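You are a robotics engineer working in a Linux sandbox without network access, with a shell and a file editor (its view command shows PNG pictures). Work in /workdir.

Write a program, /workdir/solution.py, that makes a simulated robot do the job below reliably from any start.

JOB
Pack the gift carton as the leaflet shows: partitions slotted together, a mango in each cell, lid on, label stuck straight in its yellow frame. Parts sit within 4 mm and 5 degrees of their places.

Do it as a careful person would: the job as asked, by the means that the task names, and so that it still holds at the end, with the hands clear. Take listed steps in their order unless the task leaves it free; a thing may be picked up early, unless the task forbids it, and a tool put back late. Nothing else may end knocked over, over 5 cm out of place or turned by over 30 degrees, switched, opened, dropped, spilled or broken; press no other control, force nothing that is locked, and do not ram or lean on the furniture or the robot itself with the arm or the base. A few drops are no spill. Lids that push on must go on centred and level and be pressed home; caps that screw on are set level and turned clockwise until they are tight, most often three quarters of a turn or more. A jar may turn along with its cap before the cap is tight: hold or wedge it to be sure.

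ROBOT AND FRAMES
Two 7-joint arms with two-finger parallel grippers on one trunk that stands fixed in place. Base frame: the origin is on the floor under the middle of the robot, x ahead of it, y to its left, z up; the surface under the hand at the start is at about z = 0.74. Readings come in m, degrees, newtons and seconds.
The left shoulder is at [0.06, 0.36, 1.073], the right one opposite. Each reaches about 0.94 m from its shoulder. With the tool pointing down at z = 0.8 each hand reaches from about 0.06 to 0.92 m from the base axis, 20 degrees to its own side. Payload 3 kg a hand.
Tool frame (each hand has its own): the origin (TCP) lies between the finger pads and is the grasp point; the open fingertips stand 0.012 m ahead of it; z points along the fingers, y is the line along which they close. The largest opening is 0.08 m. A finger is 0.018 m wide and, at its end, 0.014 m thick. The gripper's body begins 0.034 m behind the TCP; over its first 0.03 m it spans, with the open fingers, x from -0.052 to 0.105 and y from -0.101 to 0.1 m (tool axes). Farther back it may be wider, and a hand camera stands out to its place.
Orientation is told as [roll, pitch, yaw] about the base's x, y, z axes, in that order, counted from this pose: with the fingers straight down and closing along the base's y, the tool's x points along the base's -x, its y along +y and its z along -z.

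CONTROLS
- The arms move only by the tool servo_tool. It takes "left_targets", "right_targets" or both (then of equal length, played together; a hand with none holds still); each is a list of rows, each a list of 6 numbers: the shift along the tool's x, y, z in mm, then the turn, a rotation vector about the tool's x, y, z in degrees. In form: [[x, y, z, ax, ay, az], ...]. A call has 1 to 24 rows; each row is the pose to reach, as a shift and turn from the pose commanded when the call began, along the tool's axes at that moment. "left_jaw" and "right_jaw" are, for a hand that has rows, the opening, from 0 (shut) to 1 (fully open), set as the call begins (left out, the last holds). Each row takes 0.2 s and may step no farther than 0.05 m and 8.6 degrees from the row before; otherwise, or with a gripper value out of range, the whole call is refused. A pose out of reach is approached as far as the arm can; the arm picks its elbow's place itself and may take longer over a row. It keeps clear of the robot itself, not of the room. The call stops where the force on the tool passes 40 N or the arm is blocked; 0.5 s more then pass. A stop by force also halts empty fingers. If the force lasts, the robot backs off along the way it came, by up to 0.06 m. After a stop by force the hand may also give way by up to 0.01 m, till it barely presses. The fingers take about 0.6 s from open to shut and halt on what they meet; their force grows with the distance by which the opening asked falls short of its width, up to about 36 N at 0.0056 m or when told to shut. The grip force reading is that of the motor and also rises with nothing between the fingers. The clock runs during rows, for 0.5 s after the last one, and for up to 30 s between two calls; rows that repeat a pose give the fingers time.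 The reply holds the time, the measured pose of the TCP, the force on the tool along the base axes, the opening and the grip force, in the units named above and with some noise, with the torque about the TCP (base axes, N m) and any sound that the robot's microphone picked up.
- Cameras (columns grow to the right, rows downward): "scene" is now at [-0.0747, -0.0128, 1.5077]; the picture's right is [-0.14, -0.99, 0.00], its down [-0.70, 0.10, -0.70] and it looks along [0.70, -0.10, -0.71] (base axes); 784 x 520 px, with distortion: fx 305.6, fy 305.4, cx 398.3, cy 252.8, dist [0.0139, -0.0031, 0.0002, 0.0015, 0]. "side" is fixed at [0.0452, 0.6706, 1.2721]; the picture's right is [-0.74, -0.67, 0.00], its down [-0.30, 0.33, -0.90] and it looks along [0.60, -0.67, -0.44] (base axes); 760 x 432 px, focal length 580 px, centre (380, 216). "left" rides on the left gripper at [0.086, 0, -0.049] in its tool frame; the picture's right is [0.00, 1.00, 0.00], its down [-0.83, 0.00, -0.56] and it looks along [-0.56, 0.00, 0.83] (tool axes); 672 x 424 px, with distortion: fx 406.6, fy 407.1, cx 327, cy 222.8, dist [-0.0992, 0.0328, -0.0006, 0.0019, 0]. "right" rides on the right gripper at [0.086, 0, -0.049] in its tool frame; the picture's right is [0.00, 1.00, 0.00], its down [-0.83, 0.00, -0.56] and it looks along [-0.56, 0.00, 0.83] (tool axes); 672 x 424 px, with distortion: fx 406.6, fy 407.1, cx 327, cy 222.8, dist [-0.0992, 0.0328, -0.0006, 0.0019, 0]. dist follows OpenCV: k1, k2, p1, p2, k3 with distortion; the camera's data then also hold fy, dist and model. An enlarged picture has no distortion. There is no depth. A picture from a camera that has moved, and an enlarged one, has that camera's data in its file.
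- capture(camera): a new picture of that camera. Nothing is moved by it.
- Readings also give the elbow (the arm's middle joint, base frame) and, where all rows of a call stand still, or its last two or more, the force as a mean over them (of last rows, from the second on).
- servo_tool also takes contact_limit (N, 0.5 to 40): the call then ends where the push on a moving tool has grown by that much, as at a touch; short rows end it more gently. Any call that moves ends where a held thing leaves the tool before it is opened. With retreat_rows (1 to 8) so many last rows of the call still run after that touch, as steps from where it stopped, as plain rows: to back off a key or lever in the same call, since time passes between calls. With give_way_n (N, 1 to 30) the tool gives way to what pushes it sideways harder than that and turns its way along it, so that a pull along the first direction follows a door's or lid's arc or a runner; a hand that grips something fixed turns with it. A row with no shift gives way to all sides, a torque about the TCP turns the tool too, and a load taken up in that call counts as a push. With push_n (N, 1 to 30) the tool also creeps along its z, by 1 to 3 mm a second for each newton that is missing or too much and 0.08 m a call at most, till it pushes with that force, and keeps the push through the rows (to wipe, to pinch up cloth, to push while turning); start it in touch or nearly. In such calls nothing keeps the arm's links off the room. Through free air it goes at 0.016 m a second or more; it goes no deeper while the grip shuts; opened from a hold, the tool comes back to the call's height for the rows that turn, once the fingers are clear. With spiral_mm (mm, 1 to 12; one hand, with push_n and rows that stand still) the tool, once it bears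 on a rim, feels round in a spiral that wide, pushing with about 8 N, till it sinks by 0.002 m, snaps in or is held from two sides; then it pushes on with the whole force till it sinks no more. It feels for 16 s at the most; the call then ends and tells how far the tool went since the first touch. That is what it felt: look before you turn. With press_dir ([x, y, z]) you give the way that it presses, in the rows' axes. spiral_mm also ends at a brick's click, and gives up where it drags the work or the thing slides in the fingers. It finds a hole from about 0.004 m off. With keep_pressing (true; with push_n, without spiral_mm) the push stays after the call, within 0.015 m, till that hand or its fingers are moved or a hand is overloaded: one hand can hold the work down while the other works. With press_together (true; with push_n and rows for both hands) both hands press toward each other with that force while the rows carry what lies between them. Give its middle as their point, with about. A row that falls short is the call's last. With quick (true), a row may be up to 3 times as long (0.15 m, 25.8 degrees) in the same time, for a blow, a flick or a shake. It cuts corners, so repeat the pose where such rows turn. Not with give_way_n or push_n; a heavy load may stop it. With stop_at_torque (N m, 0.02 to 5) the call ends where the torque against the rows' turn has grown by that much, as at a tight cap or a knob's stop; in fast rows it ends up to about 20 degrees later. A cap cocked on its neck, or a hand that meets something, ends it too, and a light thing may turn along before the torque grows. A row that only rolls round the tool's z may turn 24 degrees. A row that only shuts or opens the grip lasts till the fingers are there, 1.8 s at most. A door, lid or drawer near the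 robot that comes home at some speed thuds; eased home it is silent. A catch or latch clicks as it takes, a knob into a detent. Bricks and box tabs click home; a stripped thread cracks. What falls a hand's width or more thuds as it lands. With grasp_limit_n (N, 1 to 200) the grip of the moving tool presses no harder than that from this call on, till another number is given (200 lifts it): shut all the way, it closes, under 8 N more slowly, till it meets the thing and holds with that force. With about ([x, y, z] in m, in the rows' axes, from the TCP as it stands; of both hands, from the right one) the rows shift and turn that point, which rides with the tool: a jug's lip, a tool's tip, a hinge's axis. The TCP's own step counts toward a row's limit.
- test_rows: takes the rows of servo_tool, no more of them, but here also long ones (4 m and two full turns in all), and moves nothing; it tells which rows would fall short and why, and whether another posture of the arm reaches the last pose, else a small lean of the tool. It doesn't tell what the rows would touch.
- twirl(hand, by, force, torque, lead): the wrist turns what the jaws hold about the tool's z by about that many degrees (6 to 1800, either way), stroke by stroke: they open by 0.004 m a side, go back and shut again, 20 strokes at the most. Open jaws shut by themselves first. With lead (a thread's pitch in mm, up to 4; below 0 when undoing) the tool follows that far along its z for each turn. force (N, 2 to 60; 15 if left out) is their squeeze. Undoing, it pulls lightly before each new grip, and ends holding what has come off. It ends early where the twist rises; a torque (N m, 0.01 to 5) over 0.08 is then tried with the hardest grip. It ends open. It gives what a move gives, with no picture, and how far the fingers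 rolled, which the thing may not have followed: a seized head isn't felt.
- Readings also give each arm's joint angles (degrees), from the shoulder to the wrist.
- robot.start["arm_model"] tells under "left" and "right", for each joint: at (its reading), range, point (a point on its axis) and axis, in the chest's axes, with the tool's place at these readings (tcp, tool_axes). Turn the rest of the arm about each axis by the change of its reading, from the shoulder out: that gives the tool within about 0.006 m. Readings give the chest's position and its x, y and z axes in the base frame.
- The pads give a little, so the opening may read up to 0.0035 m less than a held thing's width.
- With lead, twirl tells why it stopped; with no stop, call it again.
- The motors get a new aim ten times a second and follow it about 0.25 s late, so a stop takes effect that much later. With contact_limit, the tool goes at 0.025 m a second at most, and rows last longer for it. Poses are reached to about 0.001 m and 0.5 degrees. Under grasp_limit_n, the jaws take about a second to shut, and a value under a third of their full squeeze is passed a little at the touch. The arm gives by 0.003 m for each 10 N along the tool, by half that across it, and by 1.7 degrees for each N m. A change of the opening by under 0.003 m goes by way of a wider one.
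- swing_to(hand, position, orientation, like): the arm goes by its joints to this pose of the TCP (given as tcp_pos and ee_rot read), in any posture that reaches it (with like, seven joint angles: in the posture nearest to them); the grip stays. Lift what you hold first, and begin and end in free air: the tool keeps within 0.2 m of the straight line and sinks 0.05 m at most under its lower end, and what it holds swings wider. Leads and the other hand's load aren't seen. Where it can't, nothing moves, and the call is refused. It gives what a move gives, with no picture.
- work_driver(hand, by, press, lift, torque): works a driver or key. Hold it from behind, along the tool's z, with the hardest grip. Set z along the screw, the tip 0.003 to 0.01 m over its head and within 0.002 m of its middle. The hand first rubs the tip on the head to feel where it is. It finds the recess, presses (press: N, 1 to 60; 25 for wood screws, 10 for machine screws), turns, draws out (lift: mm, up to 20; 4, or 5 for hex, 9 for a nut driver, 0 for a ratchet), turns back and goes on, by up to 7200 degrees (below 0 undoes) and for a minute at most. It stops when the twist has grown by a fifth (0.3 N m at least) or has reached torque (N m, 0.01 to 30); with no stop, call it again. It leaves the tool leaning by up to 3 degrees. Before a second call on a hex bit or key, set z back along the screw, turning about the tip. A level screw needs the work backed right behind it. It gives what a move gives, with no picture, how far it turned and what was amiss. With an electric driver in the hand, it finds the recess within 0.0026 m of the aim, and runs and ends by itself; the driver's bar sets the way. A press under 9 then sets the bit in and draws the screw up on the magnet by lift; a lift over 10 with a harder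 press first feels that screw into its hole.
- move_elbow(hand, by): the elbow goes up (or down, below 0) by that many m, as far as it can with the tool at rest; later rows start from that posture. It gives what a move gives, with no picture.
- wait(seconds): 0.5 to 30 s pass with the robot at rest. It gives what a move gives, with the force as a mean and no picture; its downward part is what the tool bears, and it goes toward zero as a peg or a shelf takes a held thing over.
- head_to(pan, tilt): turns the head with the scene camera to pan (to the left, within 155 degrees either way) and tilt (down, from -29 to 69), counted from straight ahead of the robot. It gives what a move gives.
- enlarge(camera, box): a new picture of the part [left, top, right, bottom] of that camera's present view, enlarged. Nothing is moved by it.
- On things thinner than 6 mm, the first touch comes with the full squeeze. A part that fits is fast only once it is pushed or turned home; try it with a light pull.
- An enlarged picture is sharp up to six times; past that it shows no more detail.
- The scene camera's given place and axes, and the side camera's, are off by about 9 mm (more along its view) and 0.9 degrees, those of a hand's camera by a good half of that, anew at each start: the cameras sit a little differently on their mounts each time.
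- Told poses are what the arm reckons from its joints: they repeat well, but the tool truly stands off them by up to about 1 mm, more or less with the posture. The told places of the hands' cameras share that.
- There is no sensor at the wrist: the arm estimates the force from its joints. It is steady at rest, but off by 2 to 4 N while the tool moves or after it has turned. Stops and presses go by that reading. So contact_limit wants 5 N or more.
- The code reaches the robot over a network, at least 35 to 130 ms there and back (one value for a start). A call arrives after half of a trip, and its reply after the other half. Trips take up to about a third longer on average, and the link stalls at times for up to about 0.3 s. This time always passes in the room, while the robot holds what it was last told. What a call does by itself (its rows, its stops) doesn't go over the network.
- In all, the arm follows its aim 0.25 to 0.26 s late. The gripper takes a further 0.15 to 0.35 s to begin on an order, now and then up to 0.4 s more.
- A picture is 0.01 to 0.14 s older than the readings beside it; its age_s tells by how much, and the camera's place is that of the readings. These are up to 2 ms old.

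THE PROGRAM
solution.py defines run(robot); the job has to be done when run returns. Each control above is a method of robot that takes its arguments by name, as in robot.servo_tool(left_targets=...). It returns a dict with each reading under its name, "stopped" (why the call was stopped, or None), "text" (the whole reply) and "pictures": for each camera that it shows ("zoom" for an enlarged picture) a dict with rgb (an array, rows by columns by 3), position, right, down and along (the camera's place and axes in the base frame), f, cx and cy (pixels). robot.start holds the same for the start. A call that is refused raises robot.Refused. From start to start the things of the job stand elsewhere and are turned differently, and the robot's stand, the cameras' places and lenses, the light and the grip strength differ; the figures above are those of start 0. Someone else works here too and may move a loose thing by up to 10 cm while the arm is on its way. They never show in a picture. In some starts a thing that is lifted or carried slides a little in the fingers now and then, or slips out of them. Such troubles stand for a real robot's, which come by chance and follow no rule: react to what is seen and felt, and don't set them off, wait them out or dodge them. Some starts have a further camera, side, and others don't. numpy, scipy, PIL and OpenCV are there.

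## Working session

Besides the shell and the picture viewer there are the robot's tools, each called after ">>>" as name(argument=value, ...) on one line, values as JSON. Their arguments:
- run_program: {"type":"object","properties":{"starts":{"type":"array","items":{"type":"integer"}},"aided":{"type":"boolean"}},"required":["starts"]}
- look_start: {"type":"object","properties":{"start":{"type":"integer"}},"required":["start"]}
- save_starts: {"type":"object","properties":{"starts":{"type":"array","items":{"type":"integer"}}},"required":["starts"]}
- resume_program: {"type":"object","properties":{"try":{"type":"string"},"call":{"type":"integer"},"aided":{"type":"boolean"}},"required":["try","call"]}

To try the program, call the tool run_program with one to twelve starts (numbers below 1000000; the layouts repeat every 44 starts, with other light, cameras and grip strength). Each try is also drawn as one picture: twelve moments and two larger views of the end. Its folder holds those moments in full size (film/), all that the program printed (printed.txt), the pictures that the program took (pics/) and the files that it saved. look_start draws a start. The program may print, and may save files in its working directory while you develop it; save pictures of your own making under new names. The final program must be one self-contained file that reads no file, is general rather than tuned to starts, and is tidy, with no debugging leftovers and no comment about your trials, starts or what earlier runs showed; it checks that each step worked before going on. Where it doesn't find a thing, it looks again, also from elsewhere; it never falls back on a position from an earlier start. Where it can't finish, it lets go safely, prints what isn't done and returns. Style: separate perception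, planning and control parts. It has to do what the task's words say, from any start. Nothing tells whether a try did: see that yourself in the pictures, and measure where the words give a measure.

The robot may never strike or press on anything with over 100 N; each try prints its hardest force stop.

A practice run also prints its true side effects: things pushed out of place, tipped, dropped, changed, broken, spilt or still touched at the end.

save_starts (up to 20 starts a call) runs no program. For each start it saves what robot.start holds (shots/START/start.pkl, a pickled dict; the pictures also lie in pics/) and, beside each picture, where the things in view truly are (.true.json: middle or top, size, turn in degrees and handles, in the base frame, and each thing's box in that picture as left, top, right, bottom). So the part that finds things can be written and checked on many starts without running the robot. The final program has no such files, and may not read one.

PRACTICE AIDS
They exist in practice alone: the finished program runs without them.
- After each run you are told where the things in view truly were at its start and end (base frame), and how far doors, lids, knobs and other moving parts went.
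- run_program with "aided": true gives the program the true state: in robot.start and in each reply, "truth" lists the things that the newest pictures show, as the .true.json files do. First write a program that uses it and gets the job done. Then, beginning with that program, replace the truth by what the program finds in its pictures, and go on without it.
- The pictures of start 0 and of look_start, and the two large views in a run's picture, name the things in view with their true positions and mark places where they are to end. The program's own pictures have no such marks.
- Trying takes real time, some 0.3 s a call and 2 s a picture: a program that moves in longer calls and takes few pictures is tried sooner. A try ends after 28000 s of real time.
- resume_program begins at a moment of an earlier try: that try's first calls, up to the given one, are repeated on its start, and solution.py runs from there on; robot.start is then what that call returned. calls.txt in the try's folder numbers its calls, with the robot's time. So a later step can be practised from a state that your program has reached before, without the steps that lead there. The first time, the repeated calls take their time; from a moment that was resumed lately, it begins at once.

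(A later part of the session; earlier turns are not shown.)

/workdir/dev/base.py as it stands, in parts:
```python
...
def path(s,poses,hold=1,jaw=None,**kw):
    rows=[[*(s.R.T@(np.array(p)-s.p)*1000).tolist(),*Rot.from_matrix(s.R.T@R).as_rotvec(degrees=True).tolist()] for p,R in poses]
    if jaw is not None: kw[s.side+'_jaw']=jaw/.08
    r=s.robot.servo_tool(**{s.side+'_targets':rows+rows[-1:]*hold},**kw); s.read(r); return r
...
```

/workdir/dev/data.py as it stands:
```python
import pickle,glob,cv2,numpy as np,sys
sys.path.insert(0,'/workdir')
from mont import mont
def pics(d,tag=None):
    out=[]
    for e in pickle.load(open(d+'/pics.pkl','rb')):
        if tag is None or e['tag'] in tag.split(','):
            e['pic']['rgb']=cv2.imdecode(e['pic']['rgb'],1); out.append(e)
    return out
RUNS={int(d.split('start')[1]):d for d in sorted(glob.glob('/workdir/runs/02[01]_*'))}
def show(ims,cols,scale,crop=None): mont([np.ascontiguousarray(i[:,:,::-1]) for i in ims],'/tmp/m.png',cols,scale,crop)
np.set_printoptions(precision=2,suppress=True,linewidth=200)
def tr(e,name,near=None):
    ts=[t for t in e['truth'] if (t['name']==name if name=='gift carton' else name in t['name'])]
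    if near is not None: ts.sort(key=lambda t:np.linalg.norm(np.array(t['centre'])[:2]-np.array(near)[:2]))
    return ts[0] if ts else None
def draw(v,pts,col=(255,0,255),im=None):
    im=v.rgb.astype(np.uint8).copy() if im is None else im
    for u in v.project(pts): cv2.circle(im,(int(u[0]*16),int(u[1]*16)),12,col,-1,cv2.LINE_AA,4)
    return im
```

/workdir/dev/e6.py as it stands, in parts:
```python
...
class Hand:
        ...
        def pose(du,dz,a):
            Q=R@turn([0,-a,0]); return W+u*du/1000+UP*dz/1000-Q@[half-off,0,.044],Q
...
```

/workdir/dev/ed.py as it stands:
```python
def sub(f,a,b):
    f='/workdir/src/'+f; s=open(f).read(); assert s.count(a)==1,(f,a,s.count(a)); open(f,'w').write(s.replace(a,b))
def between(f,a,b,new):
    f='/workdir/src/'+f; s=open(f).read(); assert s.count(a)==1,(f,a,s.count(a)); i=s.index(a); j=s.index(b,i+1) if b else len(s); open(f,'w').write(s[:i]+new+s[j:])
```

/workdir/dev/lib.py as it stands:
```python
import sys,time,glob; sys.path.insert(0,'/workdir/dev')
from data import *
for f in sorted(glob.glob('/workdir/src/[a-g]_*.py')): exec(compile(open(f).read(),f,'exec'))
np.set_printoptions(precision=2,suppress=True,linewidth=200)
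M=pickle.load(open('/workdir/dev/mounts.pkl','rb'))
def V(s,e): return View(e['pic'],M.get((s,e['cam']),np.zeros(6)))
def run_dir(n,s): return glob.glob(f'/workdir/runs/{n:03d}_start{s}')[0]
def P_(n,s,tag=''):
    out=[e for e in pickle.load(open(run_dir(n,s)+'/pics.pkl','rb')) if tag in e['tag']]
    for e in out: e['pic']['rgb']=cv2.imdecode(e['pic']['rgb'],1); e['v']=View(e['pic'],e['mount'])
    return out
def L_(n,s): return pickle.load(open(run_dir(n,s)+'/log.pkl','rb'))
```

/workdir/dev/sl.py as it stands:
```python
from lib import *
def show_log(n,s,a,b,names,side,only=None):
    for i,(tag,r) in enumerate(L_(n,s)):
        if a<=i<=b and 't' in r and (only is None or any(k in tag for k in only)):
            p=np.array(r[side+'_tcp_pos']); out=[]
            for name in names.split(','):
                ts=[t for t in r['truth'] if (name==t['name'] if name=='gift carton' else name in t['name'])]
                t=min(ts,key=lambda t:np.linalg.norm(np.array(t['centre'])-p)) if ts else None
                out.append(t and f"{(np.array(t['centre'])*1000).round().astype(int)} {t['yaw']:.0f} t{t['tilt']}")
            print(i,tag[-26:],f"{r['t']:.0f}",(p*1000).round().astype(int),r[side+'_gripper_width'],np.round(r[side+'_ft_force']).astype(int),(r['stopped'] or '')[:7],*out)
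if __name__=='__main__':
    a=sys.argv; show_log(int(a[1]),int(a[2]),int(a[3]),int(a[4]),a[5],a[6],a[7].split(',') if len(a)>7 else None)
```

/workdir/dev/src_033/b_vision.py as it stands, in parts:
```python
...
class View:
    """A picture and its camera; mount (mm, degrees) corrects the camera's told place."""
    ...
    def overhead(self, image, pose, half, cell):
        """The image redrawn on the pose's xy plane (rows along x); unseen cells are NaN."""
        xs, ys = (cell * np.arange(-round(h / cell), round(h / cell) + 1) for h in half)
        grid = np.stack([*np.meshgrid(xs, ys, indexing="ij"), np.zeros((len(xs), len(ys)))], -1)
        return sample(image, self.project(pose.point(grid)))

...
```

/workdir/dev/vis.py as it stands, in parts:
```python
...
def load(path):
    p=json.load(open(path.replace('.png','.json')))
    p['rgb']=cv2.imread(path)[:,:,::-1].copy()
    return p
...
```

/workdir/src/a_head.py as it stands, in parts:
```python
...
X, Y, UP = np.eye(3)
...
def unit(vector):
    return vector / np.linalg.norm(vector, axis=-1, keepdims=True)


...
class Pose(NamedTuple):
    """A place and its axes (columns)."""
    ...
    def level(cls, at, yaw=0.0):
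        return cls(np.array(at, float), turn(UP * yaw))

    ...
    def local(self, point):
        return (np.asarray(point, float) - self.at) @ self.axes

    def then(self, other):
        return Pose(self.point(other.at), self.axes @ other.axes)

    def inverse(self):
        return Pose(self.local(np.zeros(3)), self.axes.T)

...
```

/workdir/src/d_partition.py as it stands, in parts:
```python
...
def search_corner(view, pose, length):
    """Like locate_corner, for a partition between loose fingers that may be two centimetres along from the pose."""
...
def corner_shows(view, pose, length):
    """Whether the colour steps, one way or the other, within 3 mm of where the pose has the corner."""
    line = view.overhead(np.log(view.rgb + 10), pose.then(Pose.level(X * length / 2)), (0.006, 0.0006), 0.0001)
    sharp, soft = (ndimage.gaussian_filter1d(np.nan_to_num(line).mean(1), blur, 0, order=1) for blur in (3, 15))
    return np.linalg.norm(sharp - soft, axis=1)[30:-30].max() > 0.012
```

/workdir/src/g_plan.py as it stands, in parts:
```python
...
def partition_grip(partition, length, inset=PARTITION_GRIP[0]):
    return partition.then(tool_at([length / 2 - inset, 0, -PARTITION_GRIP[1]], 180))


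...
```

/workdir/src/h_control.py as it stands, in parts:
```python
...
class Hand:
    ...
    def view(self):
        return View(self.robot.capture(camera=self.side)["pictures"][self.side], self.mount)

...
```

```bash
cd /workdir/dev; cat > mv.py <<'E'
from lib import *
# print the calls round which a named thing moved
n,s,name=int(sys.argv[1]),int(sys.argv[2]),sys.argv[3]; last=None; L=L_(n,s)
for i,(tag,r) in enumerate(L):
    ts=[t for t in r.get('truth',[]) if t['name']==name]
    if not ts: continue
    c=np.array(ts[0]['centre'])
    if last is not None and np.linalg.norm(c-last[1])>0.005:
        print(last[0],'->',i,tag[-50:],(last[1]*1000).round(),(c*1000).round(),ts[0]['yaw'],ts[0]['tilt'],np.array(r.get('left_tcp_pos',0)),np.array(r.get('right_tcp_pos',0)),r.get('stopped'))
    last=(i,c)
E
python mv.py 41 80 "two-slot partition"; echo;  python mv.py 41 80 "gift carton"; echo; python mv.py 41 57 "gift carton"
```

```text
37 -> 38 _main/fit_partition/slot_in/rise/go [645. 205. 774.] [646. 205. 897.] 0.0 0 [0.59 0.21 0.92] [ 0.45 -0.5   1.05] None
39 -> 40 /fit_partition/slot_in/carry_over_carton/travel/go [646. 205. 897.] [627.  39. 898.] 0.0 2 [0.57 0.04 0.91] [ 0.45 -0.5   1.05] None
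41 -> 42 _main/fit_partition/slot_in/settle/go [627.  39. 898.] [648.  41. 850.] 0.0 3 [0.59 0.04 0.87] [ 0.45 -0.5   1.05] None
43 -> 44 _main/fit_partition/slot_in [647.  40. 849.] [643.  40. 827.] 0.0 0 [0.59 0.04 0.85] [ 0.45 -0.5   1.05] None
44 -> 45 _main/fit_partition/slot_in/feel [643.  40. 827.] [645.  40. 778.] 0.0 0 [0.59 0.04 0.8 ] [ 0.45 -0.5   1.05] stopped in row 12 (left hand): the force on the tool changed by as much as was asked; the commanded pose now lies on the row's line, as far along as the tool got
81 -> 82 /fit_partition/slot_in/carry_over_carton/travel/go [644.  41. 778.] [ 562. -123.  778.] -5.0 0 [0.6  0.11 0.92] [ 0.45 -0.5   1.05] None

81 -> 82 /fit_partition/slot_in/carry_over_carton/travel/go [644.  41. 779.] [ 561. -124.  779.] -95.0 0 [0.6  0.11 0.92] [ 0.45 -0.5   1.05] None

190 -> 191 k_mangoes/pack_mango/take_mango/take_mango/rise/go [644. -55. 779.] [630. -39. 825.] -98.0 24 [0.67 0.09 0.87] [ 0.45 -0.5   1.05] None
191 -> 192 ack_mangoes/pack_mango/carry_over_carton/travel/go [630. -39. 825.] [517. -73. 837.] -179.0 28 [ 0.65 -0.1   0.89] [ 0.45 -0.5   1.05] None
193 -> 194 rry_over_carton/look_at_carton/look/travel/rise/go [517. -73. 837.] [517. -73. 861.] -179.0 28 [ 0.65 -0.1   0.92] [ 0.45 -0.5   1.05] None
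194 -> 195 go/carry_over_carton/look_at_carton/look/travel/go [517. -73. 861.] [518.  49. 994.] 180.0 27 [0.65 0.02 1.05] [ 0.45 -0.5   1.05] None
196 -> 197 go/carry_over_carton/look_at_carton/look/travel/go [518.  49. 994.] [ 517.   92. 1071.] -180.0 27 [0.65 0.07 1.12] [ 0.45 -0.5   1.05] None
198 -> 199 go/carry_over_carton/look_at_carton/look/travel/go [ 517.   92. 1071.] [ 449.  -24. 1073.] -141.0 27 [0.56 0.04 1.13] [ 0.45 -0.5   1.05] None
200 -> 201 _main/let_go/set_down/lower/travel/go [ 449.  -24. 1073.] [629. -40. 858.] -98.0 28 [0.67 0.08 0.91] [ 0.45 -0.5   1.05] None
201 -> 202 _main/let_go/set_down/lower/travel/go [629. -40. 858.] [632. -50. 805.] -97.0 13 [0.67 0.08 0.83] [ 0.45 -0.5   1.05] None
202 -> 203 _main/let_go/set_down/lower/feel [632. -50. 805.] [631. -51. 779.] -97.0 0 [0.67 0.09 0.78] [ 0.45 -0.5   1.05] stopped in row 13 (left hand): the force on the tool changed by as much as was asked; the commanded pose now lies on the row's line, as far along as the tool got
219 -> 220 k_mangoes/pack_mango/take_mango/take_mango/rise/go [630. -48. 779.] [626. -41. 842.] -100.0 16 [0.68 0.09 0.87] [ 0.45 -0.5   1.05] None
220 -> 221 ack_mangoes/pack_mango/carry_over_carton/travel/go [626. -41. 842.] [493. -54. 859.] 175.0 18 [ 0.63 -0.09  0.89] [ 0.45 -0.5   1.05] None
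222 -> 223 rry_over_carton/look_at_carton/look/travel/rise/go [493. -54. 859.] [493. -54. 879.] 175.0 19 [ 0.63 -0.09  0.91] [ 0.45 -0.5   1.05] None
223 -> 224 go/carry_over_carton/look_at_carton/look/travel/go [493. -54. 879.] [ 510.   66. 1014.] 174.0 18 [0.64 0.03 1.05] [ 0.45 -0.5   1.05] None
225 -> 226 go/carry_over_carton/look_at_carton/look/travel/go [ 510.   67. 1014.] [ 520.  111. 1075.] 174.0 28 [0.65 0.07 1.12] [ 0.45 -0.5   1.05] None
227 -> 228 go/carry_over_carton/look_at_carton/look/travel/go [ 520.  111. 1075.] [ 440.    4. 1074.] -147.0 31 [0.56 0.05 1.13] [ 0.45 -0.5   1.05] None
229 -> 230 _main/let_go/set_down/lower/travel/go [ 440.    4. 1074.] [623. -34. 860.] -101.0 31 [0.67 0.09 0.91] [ 0.45 -0.5   1.05] None
230 -> 231 _main/let_go/set_down/lower/travel/go [623. -34. 860.] [627. -44. 803.] -100.0 12 [0.68 0.09 0.83] [ 0.45 -0.5   1.05] None
231 -> 232 _main/let_go/set_down/lower/feel [627. -44. 803.] [627. -46. 781.] -100.0 1 [0.68 0.09 0.79] [ 0.45 -0.5   1.05] stopped in row 11 (left hand): the force on the tool changed by as much as was asked; the commanded pose now lies on the row's line, as far along as the tool got
356 -> 357 k_mangoes/pack_mango/take_mango/take_mango/rise/go [628. -41. 779.] [625. -27. 825.] -102.0 23 [0.68 0.09 0.87] [ 0.45 -0.5   1.05] None
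357 -> 358 ack_mangoes/pack_mango/carry_over_carton/travel/go [625. -27. 825.] [434.  62. 830.] -175.0 30 [0.56 0.04 0.89] [ 0.45 -0.5   1.05] None
359 -> 360 rry_over_carton/look_at_carton/look/travel/rise/go [434.  62. 830.] [439.  71. 848.] -179.0 35 [0.56 0.04 0.92] [ 0.45 -0.5   1.05] None
360 -> 361 go/carry_over_carton/look_at_carton/look/travel/go [439.  71. 848.] [530.  66. 968.] 178.0 44 [0.64 0.03 1.04] [ 0.45 -0.5   1.05] None
362 -> 363 go/carry_over_carton/look_at_carton/look/travel/go [530.  66. 968.] [ 539.  113. 1048.] 177.0 45 [0.65 0.08 1.13] [ 0.45 -0.5   1.05] None
364 -> 365 go/carry_over_carton/look_at_carton/look/travel/go [ 539.  113. 1048.] [ 491.   59. 1023.] -148.0 72 [0.56 0.06 1.13] [ 0.45 -0.5   1.05] None
366 -> 367 _main/let_go/set_down/lower/travel/go [ 491.   58. 1022.] [532.  59. 879.] -106.0 59 [0.63 0.08 1.  ] [ 0.45 -0.5   1.05] stopped in row 6 (left hand): the force on the tool passed its limit at 40 N (the readings are from after the stop); the commanded pose is now the measured one
367 -> 368 _main/let_go/release [532.  59. 879.] [498. 153. 786.] -90.0 7 [0.63 0.08 1.  ] [ 0.45 -0.5   1.05] None
```

View /workdir/runs/041_start80/film.png

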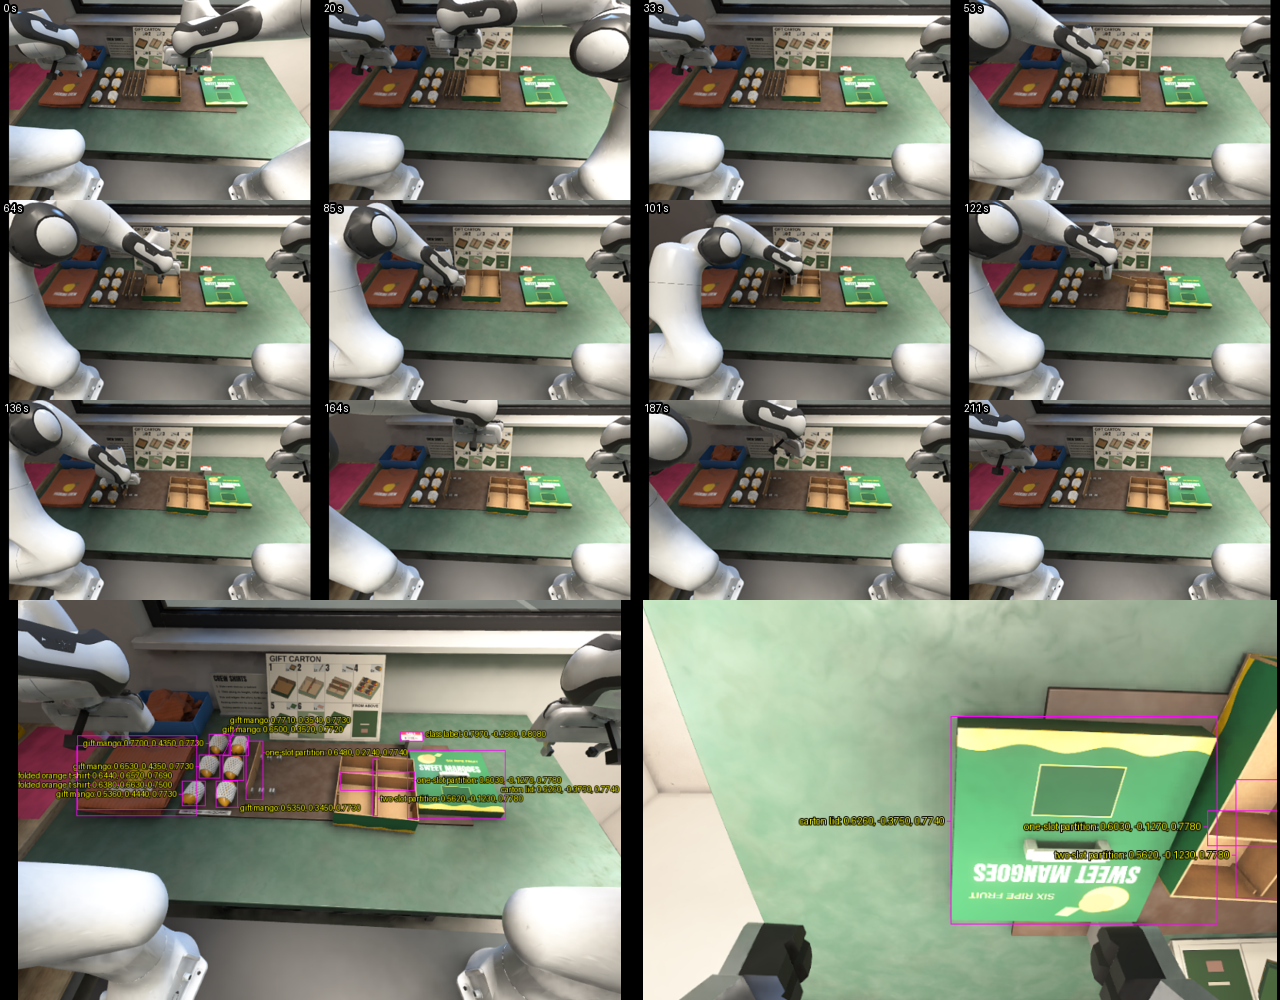

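```bash
cd /workdir/dev; python sl.py 41 80 76 88 "one-slot,gift carton" left; cat > /tmp/a.py <<'E'
import sys; sys.path.insert(0,'/workdir/dev')
from lib import *
L=L_(41,80)
for i in (80,81,82,83): print(i,[t for t in L[i][1]['truth'] if 'one-slot' in t['name']])
ims=[e['pic']['rgb'] for e in P_(41,80) if 80<=e['call']<=86][:3]
ims+=[e['pic']['rgb'] for e in P_(41,57) if 180<=e['call']<=190][-1:]
ims+=[e['pic']['rgb'] for e in P_(41,72,'take_mango')][-1:]
ims+=[e['pic']['rgb'] for e in P_(41,80)][-1:]
show(ims,2,1)
E
python /tmp/a.py
```

```text
76 ion/take_partition/take/go 112 [596 275 837] 0.0178 [-4 -4  1]  [645 275 774] 0 t0 [644  41 779] -90 t0
77 n/take_partition/take/feel 114 [596 275 791] 0.0178 [-1  1 -1]  [645 275 774] 0 t0 [644  41 779] -90 t0
78 ion/take_partition/take/go 115 [597 275 793] 0.0178 [-1  2 -1]  [645 275 774] 0 t0 [644  41 779] -90 t0
79 n/take_partition/take/shut 116 [597 274 793] 0.0028 [ 0  2 -1]  [645 274 774] 0 t0 [644  41 779] -90 t0
80 _partition/slot_in/rise/go 118 [596 275 915] 0.0023 [ 1  0 -1]  [637 275 869] 0 t20 [644  41 779] -90 t0
82 arry_over_carton/travel/go 122 [601 107 915] 0.0023 [ 6  4 -1]  [602  64 871] -90 t18 [ 561 -124  779] -95 t0
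84 k_at_carton/look/travel/go 123 [ 642  120 1047] 0.0023 [ 5  4 -2]  [ 643   79 1000] -90 t20 [ 561 -124  779] -95 t0
86 k_at_carton/look/travel/go 126 [ 643  165 1125] 0.0023 [ 6  5 -2]  [ 643  124 1079] -90 t20 None
88 k_at_carton/look/travel/go 129 [ 563  135 1124] 0.0023 [ 4  4 -2]  [ 590  105 1078] -50 t21 [ 561 -124  779] -95 t0
80 [{'name': 'one-slot partition', 'centre': [0.686, 0.041, 0.778], 'size': [0.229, 0.003, 0.052], 'yaw': -90.0, 'tilt': 0, 'foot_top_z': [0.752, 0.804]}, {'name': 'one-slot partition', 'centre': [0.637, 0.275, 0.869], 'size': [0.229, 0.003, 0.052], 'yaw': 0.0, 'tilt': 20, 'foot_top_z': [0.805, 0.932]}]
81 [{'name': 'one-slot partition', 'centre': [0.686, 0.041, 0.778], 'size': [0.229, 0.003, 0.052], 'yaw': -90.0, 'tilt': 0, 'foot_top_z': [0.752, 0.804]}, {'name': 'one-slot partition', 'centre': [0.638, 0.275, 0.869], 'size': [0.229, 0.003, 0.052], 'yaw': 0.0, 'tilt': 20, 'foot_top_z': [0.805, 0.932]}]
82 [{'name': 'one-slot partition', 'centre': [0.603, -0.127, 0.778], 'size': [0.229, 0.003, 0.052], 'yaw': -95.0, 'tilt': 0, 'foot_top_z': [0.752, 0.804]}, {'name': 'one-slot partition', 'centre': [0.602, 0.064, 0.871], 'size': [0.229, 0.003, 0.052], 'yaw': -90.0, 'tilt': 18, 'foot_top_z': [0.811, 0.93]}]
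83 [{'name': 'one-slot partition', 'centre': [0.603, -0.127, 0.778], 'size': [0.229, 0.003, 0.052], 'yaw': -95.0, 'tilt': 0, 'foot_top_z': [0.752, 0.804]}, {'name': 'one-slot partition', 'centre': [0.602, 0.064, 0.871], 'size': [0.229, 0.003, 0.052], 'yaw': -89.0, 'tilt': 18, 'foot_top_z': [0.811, 0.93]}]
```

View /tmp/m.png

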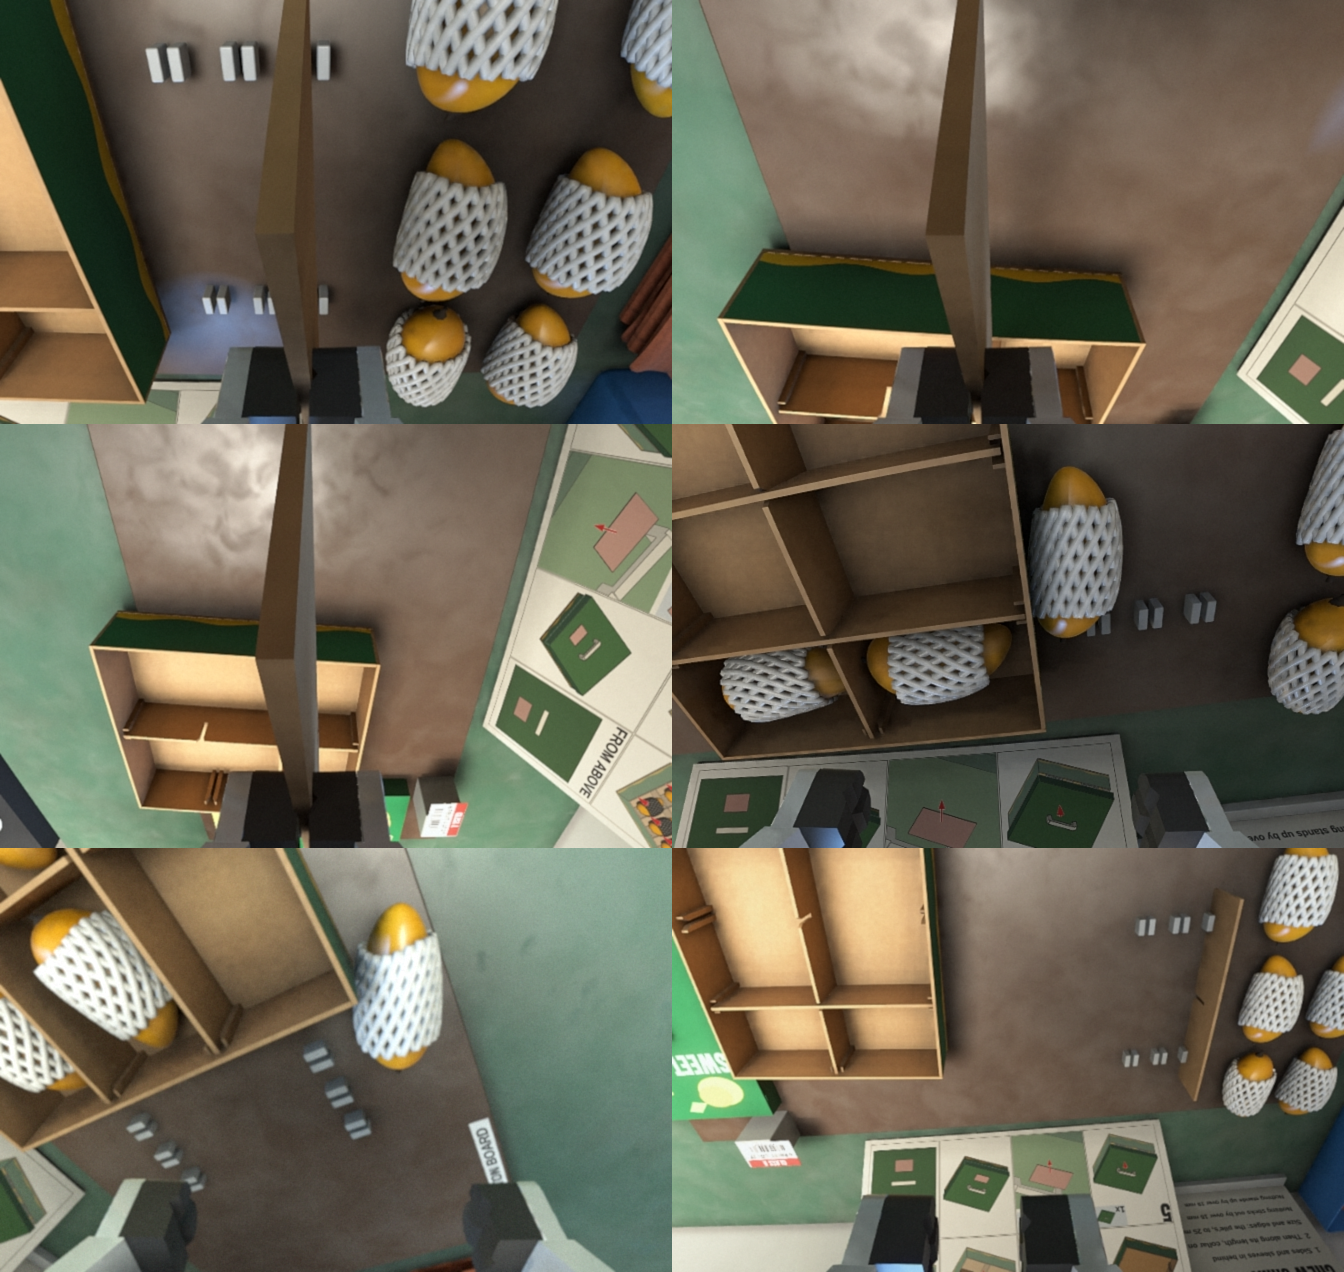

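```bash
cd /workdir/dev; cat > t20.py <<'E'
from lib import *
# things that jumped while no hand was near
for d in sorted(glob.glob('/workdir/runs/0[2-9]*_start*')):
    try: L=pickle.load(open(d+'/log.pkl','rb'))
    except Exception: continue
    last={}
    for i,x in enumerate(L):
        if not isinstance(x,tuple) or len(x)!=2 or not isinstance(x[1],dict): break
        tag,r=x
        if 'left_tcp_pos' not in r: continue
        hands=[np.array(r[k+'_tcp_pos']) for k in ('left','right')]
        for name in ('gift carton','carton lid','class label','two-slot partition'):
            ts=[t for t in r.get('truth',[]) if t['name']==name]
            if not ts: continue
            c=np.array(ts[0]['centre'])
            if name in last and np.linalg.norm(c-last[name][1])>0.015 and abs(c[2]-last[name][1][2])<0.004 and c[2]<0.815 and 'shove' not in tag:
                print(d[-12:],name,last[name][0],i,(last[name][1]*1000).round(),(c*1000).round(),tag[-40:])
            last[name]=(i,c)
E
python t20.py | cut -c1-170 | head -40
cat > t21.py <<'E'
from lib import *
import os
rows=[]
for d in sorted(glob.glob('/workdir/runs/03[345]_start*')+glob.glob('/workdir/runs/04*_start*')):
    n,s=int(d.split('/')[-1][:3]),int(d.split('start')[1]); L=L_(n,s)
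    for e in P_(n,s,'slot_in'):
        if not(e['tag'].endswith('slot_in/view') or e['tag'].endswith('carry_over_carton/view')): continue
        t=tr(e,'slot partition',e['p']+0.0*UP) ; ts=[t for t in e['truth'] if 'slot partition' in t['name'] and t['centre'][2]>0.82]
        if not ts: continue
        t=ts[0]; length=t['size'][0]; tool=Pose(e['p'],e['R'])
        nominal=tool.then(partition_grip(Pose.level(np.zeros(3)),length).inverse())
        off=nominal.local(t['centre'])+UP*0.026
        rows.append(dict(n=n,s=s,call=e['call'],pic=dict(e['pic']),mount=e['mount'],nominal=tuple(nominal),length=length,off=off,tilt=t['tilt']))
pickle.dump(rows,open('/tmp/held.pkl','wb')); print(len(rows))
for r in rows:
    v=View(r['pic'],r['mount']); nom=Pose(*r['nominal']); c=search_corner(v,nom,r['length']); ok=corner_shows(v,nom,r['length']); x=c and nom.local(c.at)[0]*1000
    if r['tilt']>2 or np.abs(r['off']).max()>0.003 or not ok: print(r['n'],r['s'],r['call'],(r['off']*1000).round(),r['tilt'],ok,x and round(x,1))
E
python t21.py
```

```text
/027_start12 gift carton 72 73 [693. -10. 779.] [ 600. -148.  779.] tion/slot_in/carry_over_carton/travel/go
/027_start12 carton lid 72 73 [ 582. -379.  773.] [ 559. -404.  772.] tion/slot_in/carry_over_carton/travel/go
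/027_start12 two-slot partition 72 73 [694. -11. 778.] [ 601. -148.  778.] tion/slot_in/carry_over_carton/travel/go
/030_start35 class label 64 65 [ 797. -360.  808.] [ 798. -392.  808.] _main/stick_label/take_label
/034_start18 two-slot partition 60 61 [685.  -7. 808.] [670.  -7. 810.] ke_fallen_partition/pinch_fallen/rise/go
/041_start57 carton lid 191 192 [ 533. -363.  774.] [ 476. -411.  773.] s/pack_mango/carry_over_carton/travel/go
/041_start80 gift carton 80 82 [644.  41. 779.] [ 561. -124.  779.] tion/slot_in/carry_over_carton/travel/go
/041_start80 carton lid 80 82 [ 631. -346.  774.] [ 626. -375.  774.] tion/slot_in/carry_over_carton/travel/go
/041_start80 two-slot partition 80 82 [644.  41. 778.] [ 562. -123.  778.] tion/slot_in/carry_over_carton/travel/go
274
33 24 83 [ 1. -1. -0.] 3 True -15.0
33 27 41 [-1. -1.  1.] 3 True None
33 27 81 [  3.   0. -18.] 11 False 12.7
33 27 92 [-2.  0.  0.] 3 True -16.9
33 29 41 [-0. -1.  1.] 3 True None
33 29 62 [ 1. -0. -1.] 3 True -15.0
33 30 87 [ 1. -0.  1.] 3 True -11.2
33 44 41 [ 0. -0.  1.] 3 True None
33 45 62 [ 0.  0. -0.] 3 True -15.5
33 46 41 [-0.  0.  0.] 3 True None
33 46 81 [1. 0. 0.] 0 False -0.1
33 46 92 [ 1. -0.  1.] 3 True -17.6
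33 47 41 [1. 0. 0.] 3 True None
33 48 62 [ 1.  0. -1.] 3 True -11.8
34 14 84 [-7.  0.  0.] 0 False -7.8
34 14 94 [-7.  1.  1.] 0 True -8.0
34 14 96 [-8. -0.  0.] 2 False None
34 14 106 [-7.  0. -0.] 0 False -8.4
34 14 116 [-8.  0. -0.] 0 True -6.8
34 14 118 [-8.  0.  0.] 3 False None
34 14 133 [-13.  -0.  -0.] 0 False -12.9
34 14 135 [-13.   0.  -1.] 2 False None
34 18 257 [-0.  0.  1.] 3 True -0.8
34 24 74 [ 1. -1.  0.] 3 True None
34 24 114 [ 2.  0. -1.] 3 True -15.2
34 35 202 [ 2.  1. -0.] 3 True 2.4
34 9 76 [ 4.  0. -1.] 0 True 3.3
34 9 78 [ 3. -1. -0.] 3 True None
35 14 89 [ 4. -0.  7.] 0 True 2.3
35 14 91 [ 5. -0.  6.] 3 True None
35 14 95 [4. 0. 6.] 2 True None
35 24 58 [ 1. -1.  0.] 3 True None
35 30 41 [ 0.  0. -0.] 3 True None
35 5 41 [ 0.  0. -0.] 3 True None
35 5 84 [-9.  0.  1.] 0 True -9.2
35 5 86 [-9.  0.  1.] 3 False 6.5
35 5 181 [ 3. -0.  0.] 0 False 3.4
35 5 183 [ 2. -1.  0.] 3 True 2.3
35 5 276 [-1.  0. -1.] 3 True 0.2
35 50 118 [-1.  0.  0.] 3 True -17.1
40 51 62 [ 1. -1. -1.] 3 True -18.0
40 53 62 [-1. -1.  0.] 3 True -12.7
40 56 41 [-0.  0.  0.] 3 True None
40 56 62 [-1. -0.  1.] 3 True -17.2
40 56 83 [-0. -0. -0.] 3 True -16.8
40 67 41 [-1.  0.  0.] 3 True None
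40 70 83 [ 3. -0. -0.] 3 True -14.9
40 76 41 [-1. -1. -0.] 3 True None
40 76 62 [ 2. -1. -0.] 3 True -11.7
40 76 83 [ 0. -0.  1.] 3 True -13.0
41 53 41 [-0. -1.  1.] 3 True None
41 57 41 [1. 0. 0.] 3 True None
41 60 107 [ 1.  0. -1.] 3 True -18.5
41 65 41 [ 0. -0.  0.] 3 True None
41 65 83 [-1. -0.  1.] 3 True -11.3
41 67 64 [ 1. -0.  0.] 3 True -1.7
41 67 68 [-0. -0.  0.] 3 True -1.6
41 67 152 [  0.   1. -10.] 8 False -7.2
41 72 62 [ 0. -1.  0.] 3 True -13.3
41 80 81 [  7.   0. -28.] 20 True None
41 80 83 [  8.  -0. -28.] 18 True None
```

```bash
cd /workdir/dev; cat > t22.py <<'E'
from lib import *
rows=pickle.load(open('/tmp/held.pkl','rb'))
def steps(view,pose,length,w=0.001):
    strip = view.overhead(np.log(view.rgb + 10), pose.then(Pose.level(X * length / 2)), (0.012, w), 0.0001)
    strip=np.nan_to_num(strip)
    bands=np.stack([b.mean(1) for b in np.array_split(strip,3,1)])
    sharp, soft = (ndimage.gaussian_filter1d(bands, blur, 1, order=1) for blur in (2, 10))
    step=sharp-soft
    return np.sum(step*unit(step.mean(0)+1e-9),-1).min(0)
out=[];ims=[]
for r in rows:
    v=View(r['pic'],r['mount']); nom=Pose(*r['nominal']); s=steps(v,nom,r['length'])
    slid=r['tilt']>4 or np.abs(r['off']).max()>0.0045; amb=not slid and np.abs(r['off']).max()>0.0028
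    k=np.argmax(s[90:-90])
    out.append((r['n'],r['s'],r['call'],slid+0.5*amb,s[90:-90].max()*100,(k-30)/10,s.max()*100,(np.argmax(s)-120)/10,r['off'][0]*1000,r['off'][2]*1000))
O=np.array(out); print(O[O[:,3]>0]); G=O[O[:,3]==0]; print(G[np.argsort(G[:,4])[:8]]); print(np.percentile(G[:,4],[5,10,50]),G[:,5].mean(),G[:,5].std(), (G[:,6]>G[:,4]).sum())
E
python t22.py
```

```text
[[ 33.    27.    81.     1.     0.26   0.1    3.57  -7.4    3.09 -18.34]
 [ 34.    14.    84.     1.     0.4    2.7    7.33  -7.9   -7.26   0.12]
 [ 34.    14.    94.     1.     0.46  -2.3    6.58  -8.1   -7.07   0.59]
 [ 34.    14.    96.     1.     0.09   1.3   29.56  10.5   -7.53   0.14]
 [ 34.    14.   106.     1.     0.18   0.5    8.95  -8.4   -7.01  -0.03]
 [ 34.    14.   116.     1.     0.78   3.     3.56  -6.7   -7.6   -0.27]
 [ 34.    14.   118.     1.     0.21   0.7   28.35  10.2   -7.68   0.01]
 [ 34.    14.   133.     1.     0.65   1.     1.8   10.2  -12.54  -0.14]
 [ 34.    14.   135.     1.     0.14   1.5   29.06  10.5  -12.66  -1.09]
 [ 34.     9.    76.     0.5    2.02   3.     8.45   3.3    3.87  -0.61]
 [ 34.     9.    78.     0.5    2.43   2.9   11.16   3.6    3.39  -0.1 ]
 [ 35.    14.    89.     1.     4.14   2.3    4.14   2.3    4.5    6.6 ]
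 [ 35.    14.    91.     1.    11.65   2.3   32.55  11.5    4.5    6.16]
 [ 35.    14.    95.     1.    11.69   2.2   11.69   2.2    4.43   6.22]
 [ 35.     5.    84.     1.     0.9    1.7    3.38  -9.2   -9.29   0.64]
 [ 35.     5.    86.     1.     0.32   2.4   23.86  11.8   -8.81   1.24]
 [ 35.     5.   181.     0.5    0.62  -1.5    2.41   3.4    2.9    0.2 ]
 [ 40.    70.    81.     0.5    1.68   0.6  143.98  11.7    2.84  -0.18]
 [ 41.    67.   152.     1.     0.83   0.3    2.79  -7.3    0.45  -9.72]
 [ 41.    80.    81.     1.     0.33  -0.4  134.23   6.8    6.62 -27.73]
 [ 41.    80.    83.     1.     0.68   2.6  141.09   6.6    7.92 -28.44]]
[[ 34.    14.   230.     0.     0.37   0.1    2.16   3.8    1.69   1.26]
 [ 34.     9.   193.     0.     0.6    2.2   20.05   8.3    0.55  -0.31]
 [ 35.     1.   208.     0.     0.64  -1.    18.24   9.8   -1.18  -0.3 ]
 [ 35.    24.   120.     0.     0.74   0.6    0.93   7.4    1.56   0.04]
 [ 33.    26.    60.     0.     0.76  -1.1    0.76  -1.1   -0.07  -0.44]
 [ 33.    30.    62.     0.     0.8    0.     1.59  11.7    0.1   -0.65]
 [ 35.    24.   122.     0.     0.8   -0.9    0.8   -0.9   -0.21  -0.53]
 [ 34.    35.   295.     0.     0.81   0.6  145.08  11.8   -0.07   0.52]]
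[1.13 2.21 6.87] -0.15810276679841898 0.8518194647377922 98
```

```bash
cd /workdir/dev; cat > /tmp/e.py <<'E'
import sys; sys.path.insert(0,'/workdir/dev')
from ed import *
between('d_partition.py','def corner_shows(',None,'''def corner_shows(view, pose, length):
    """Whether the colour steps right across a held partition within 3 mm of where the pose has the corner."""
    cell, half = 0.0001, (0.018, 0.001)
    strip = view.overhead(np.log(view.rgb + 10), pose.then(Pose.level(X * length / 2)), half, cell)
    bands = np.array([band.mean(1) for band in np.array_split(np.nan_to_num(strip), 3, axis=1)])
    sharp, soft = (ndimage.gaussian_filter1d(bands, blur, axis=1, order=1) for blur in (2, 10))
    steps = np.sum((sharp - soft) * unit(np.mean(sharp - soft, 0) + 1e-9), -1).min(0)
    along = np.arange(len(steps)) * cell - half[0]
    return steps[np.abs(along) < 0.003].max() > max(0.005, 0.5 * steps[(-0.014 < along) & (along < 0.004)].max())
''')
E
python /tmp/e.py; cat > t22.py <<'E'
from lib import *
for r in pickle.load(open('/tmp/held.pkl','rb')):
    v=View(r['pic'],r['mount']); ok=corner_shows(v,Pose(*r['nominal']),r['length'])
    slid=r['tilt']>4 or np.abs(r['off']).max()>0.0045
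    if slid==ok: print(r['n'],r['s'],r['call'],'slid' if slid else 'false alarm',(r['off']*1000).round(),r['tilt'])
E
python t22.py
```

```text
34 14 230 false alarm [ 2. -1.  1.] 0
34 9 76 false alarm [ 4.  0. -1.] 0
34 9 78 false alarm [ 3. -1. -0.] 3
35 14 89 slid [ 4. -0.  7.] 0
35 14 91 slid [ 5. -0.  6.] 3
35 14 95 slid [4. 0. 6.] 2
35 5 181 false alarm [ 3. -0.  0.] 0
41 67 164 false alarm [-2.  0. -1.] 2
41 67 168 false alarm [-2.  0. -0.] 2
41 80 83 slid [  8.  -0. -28.] 18
```

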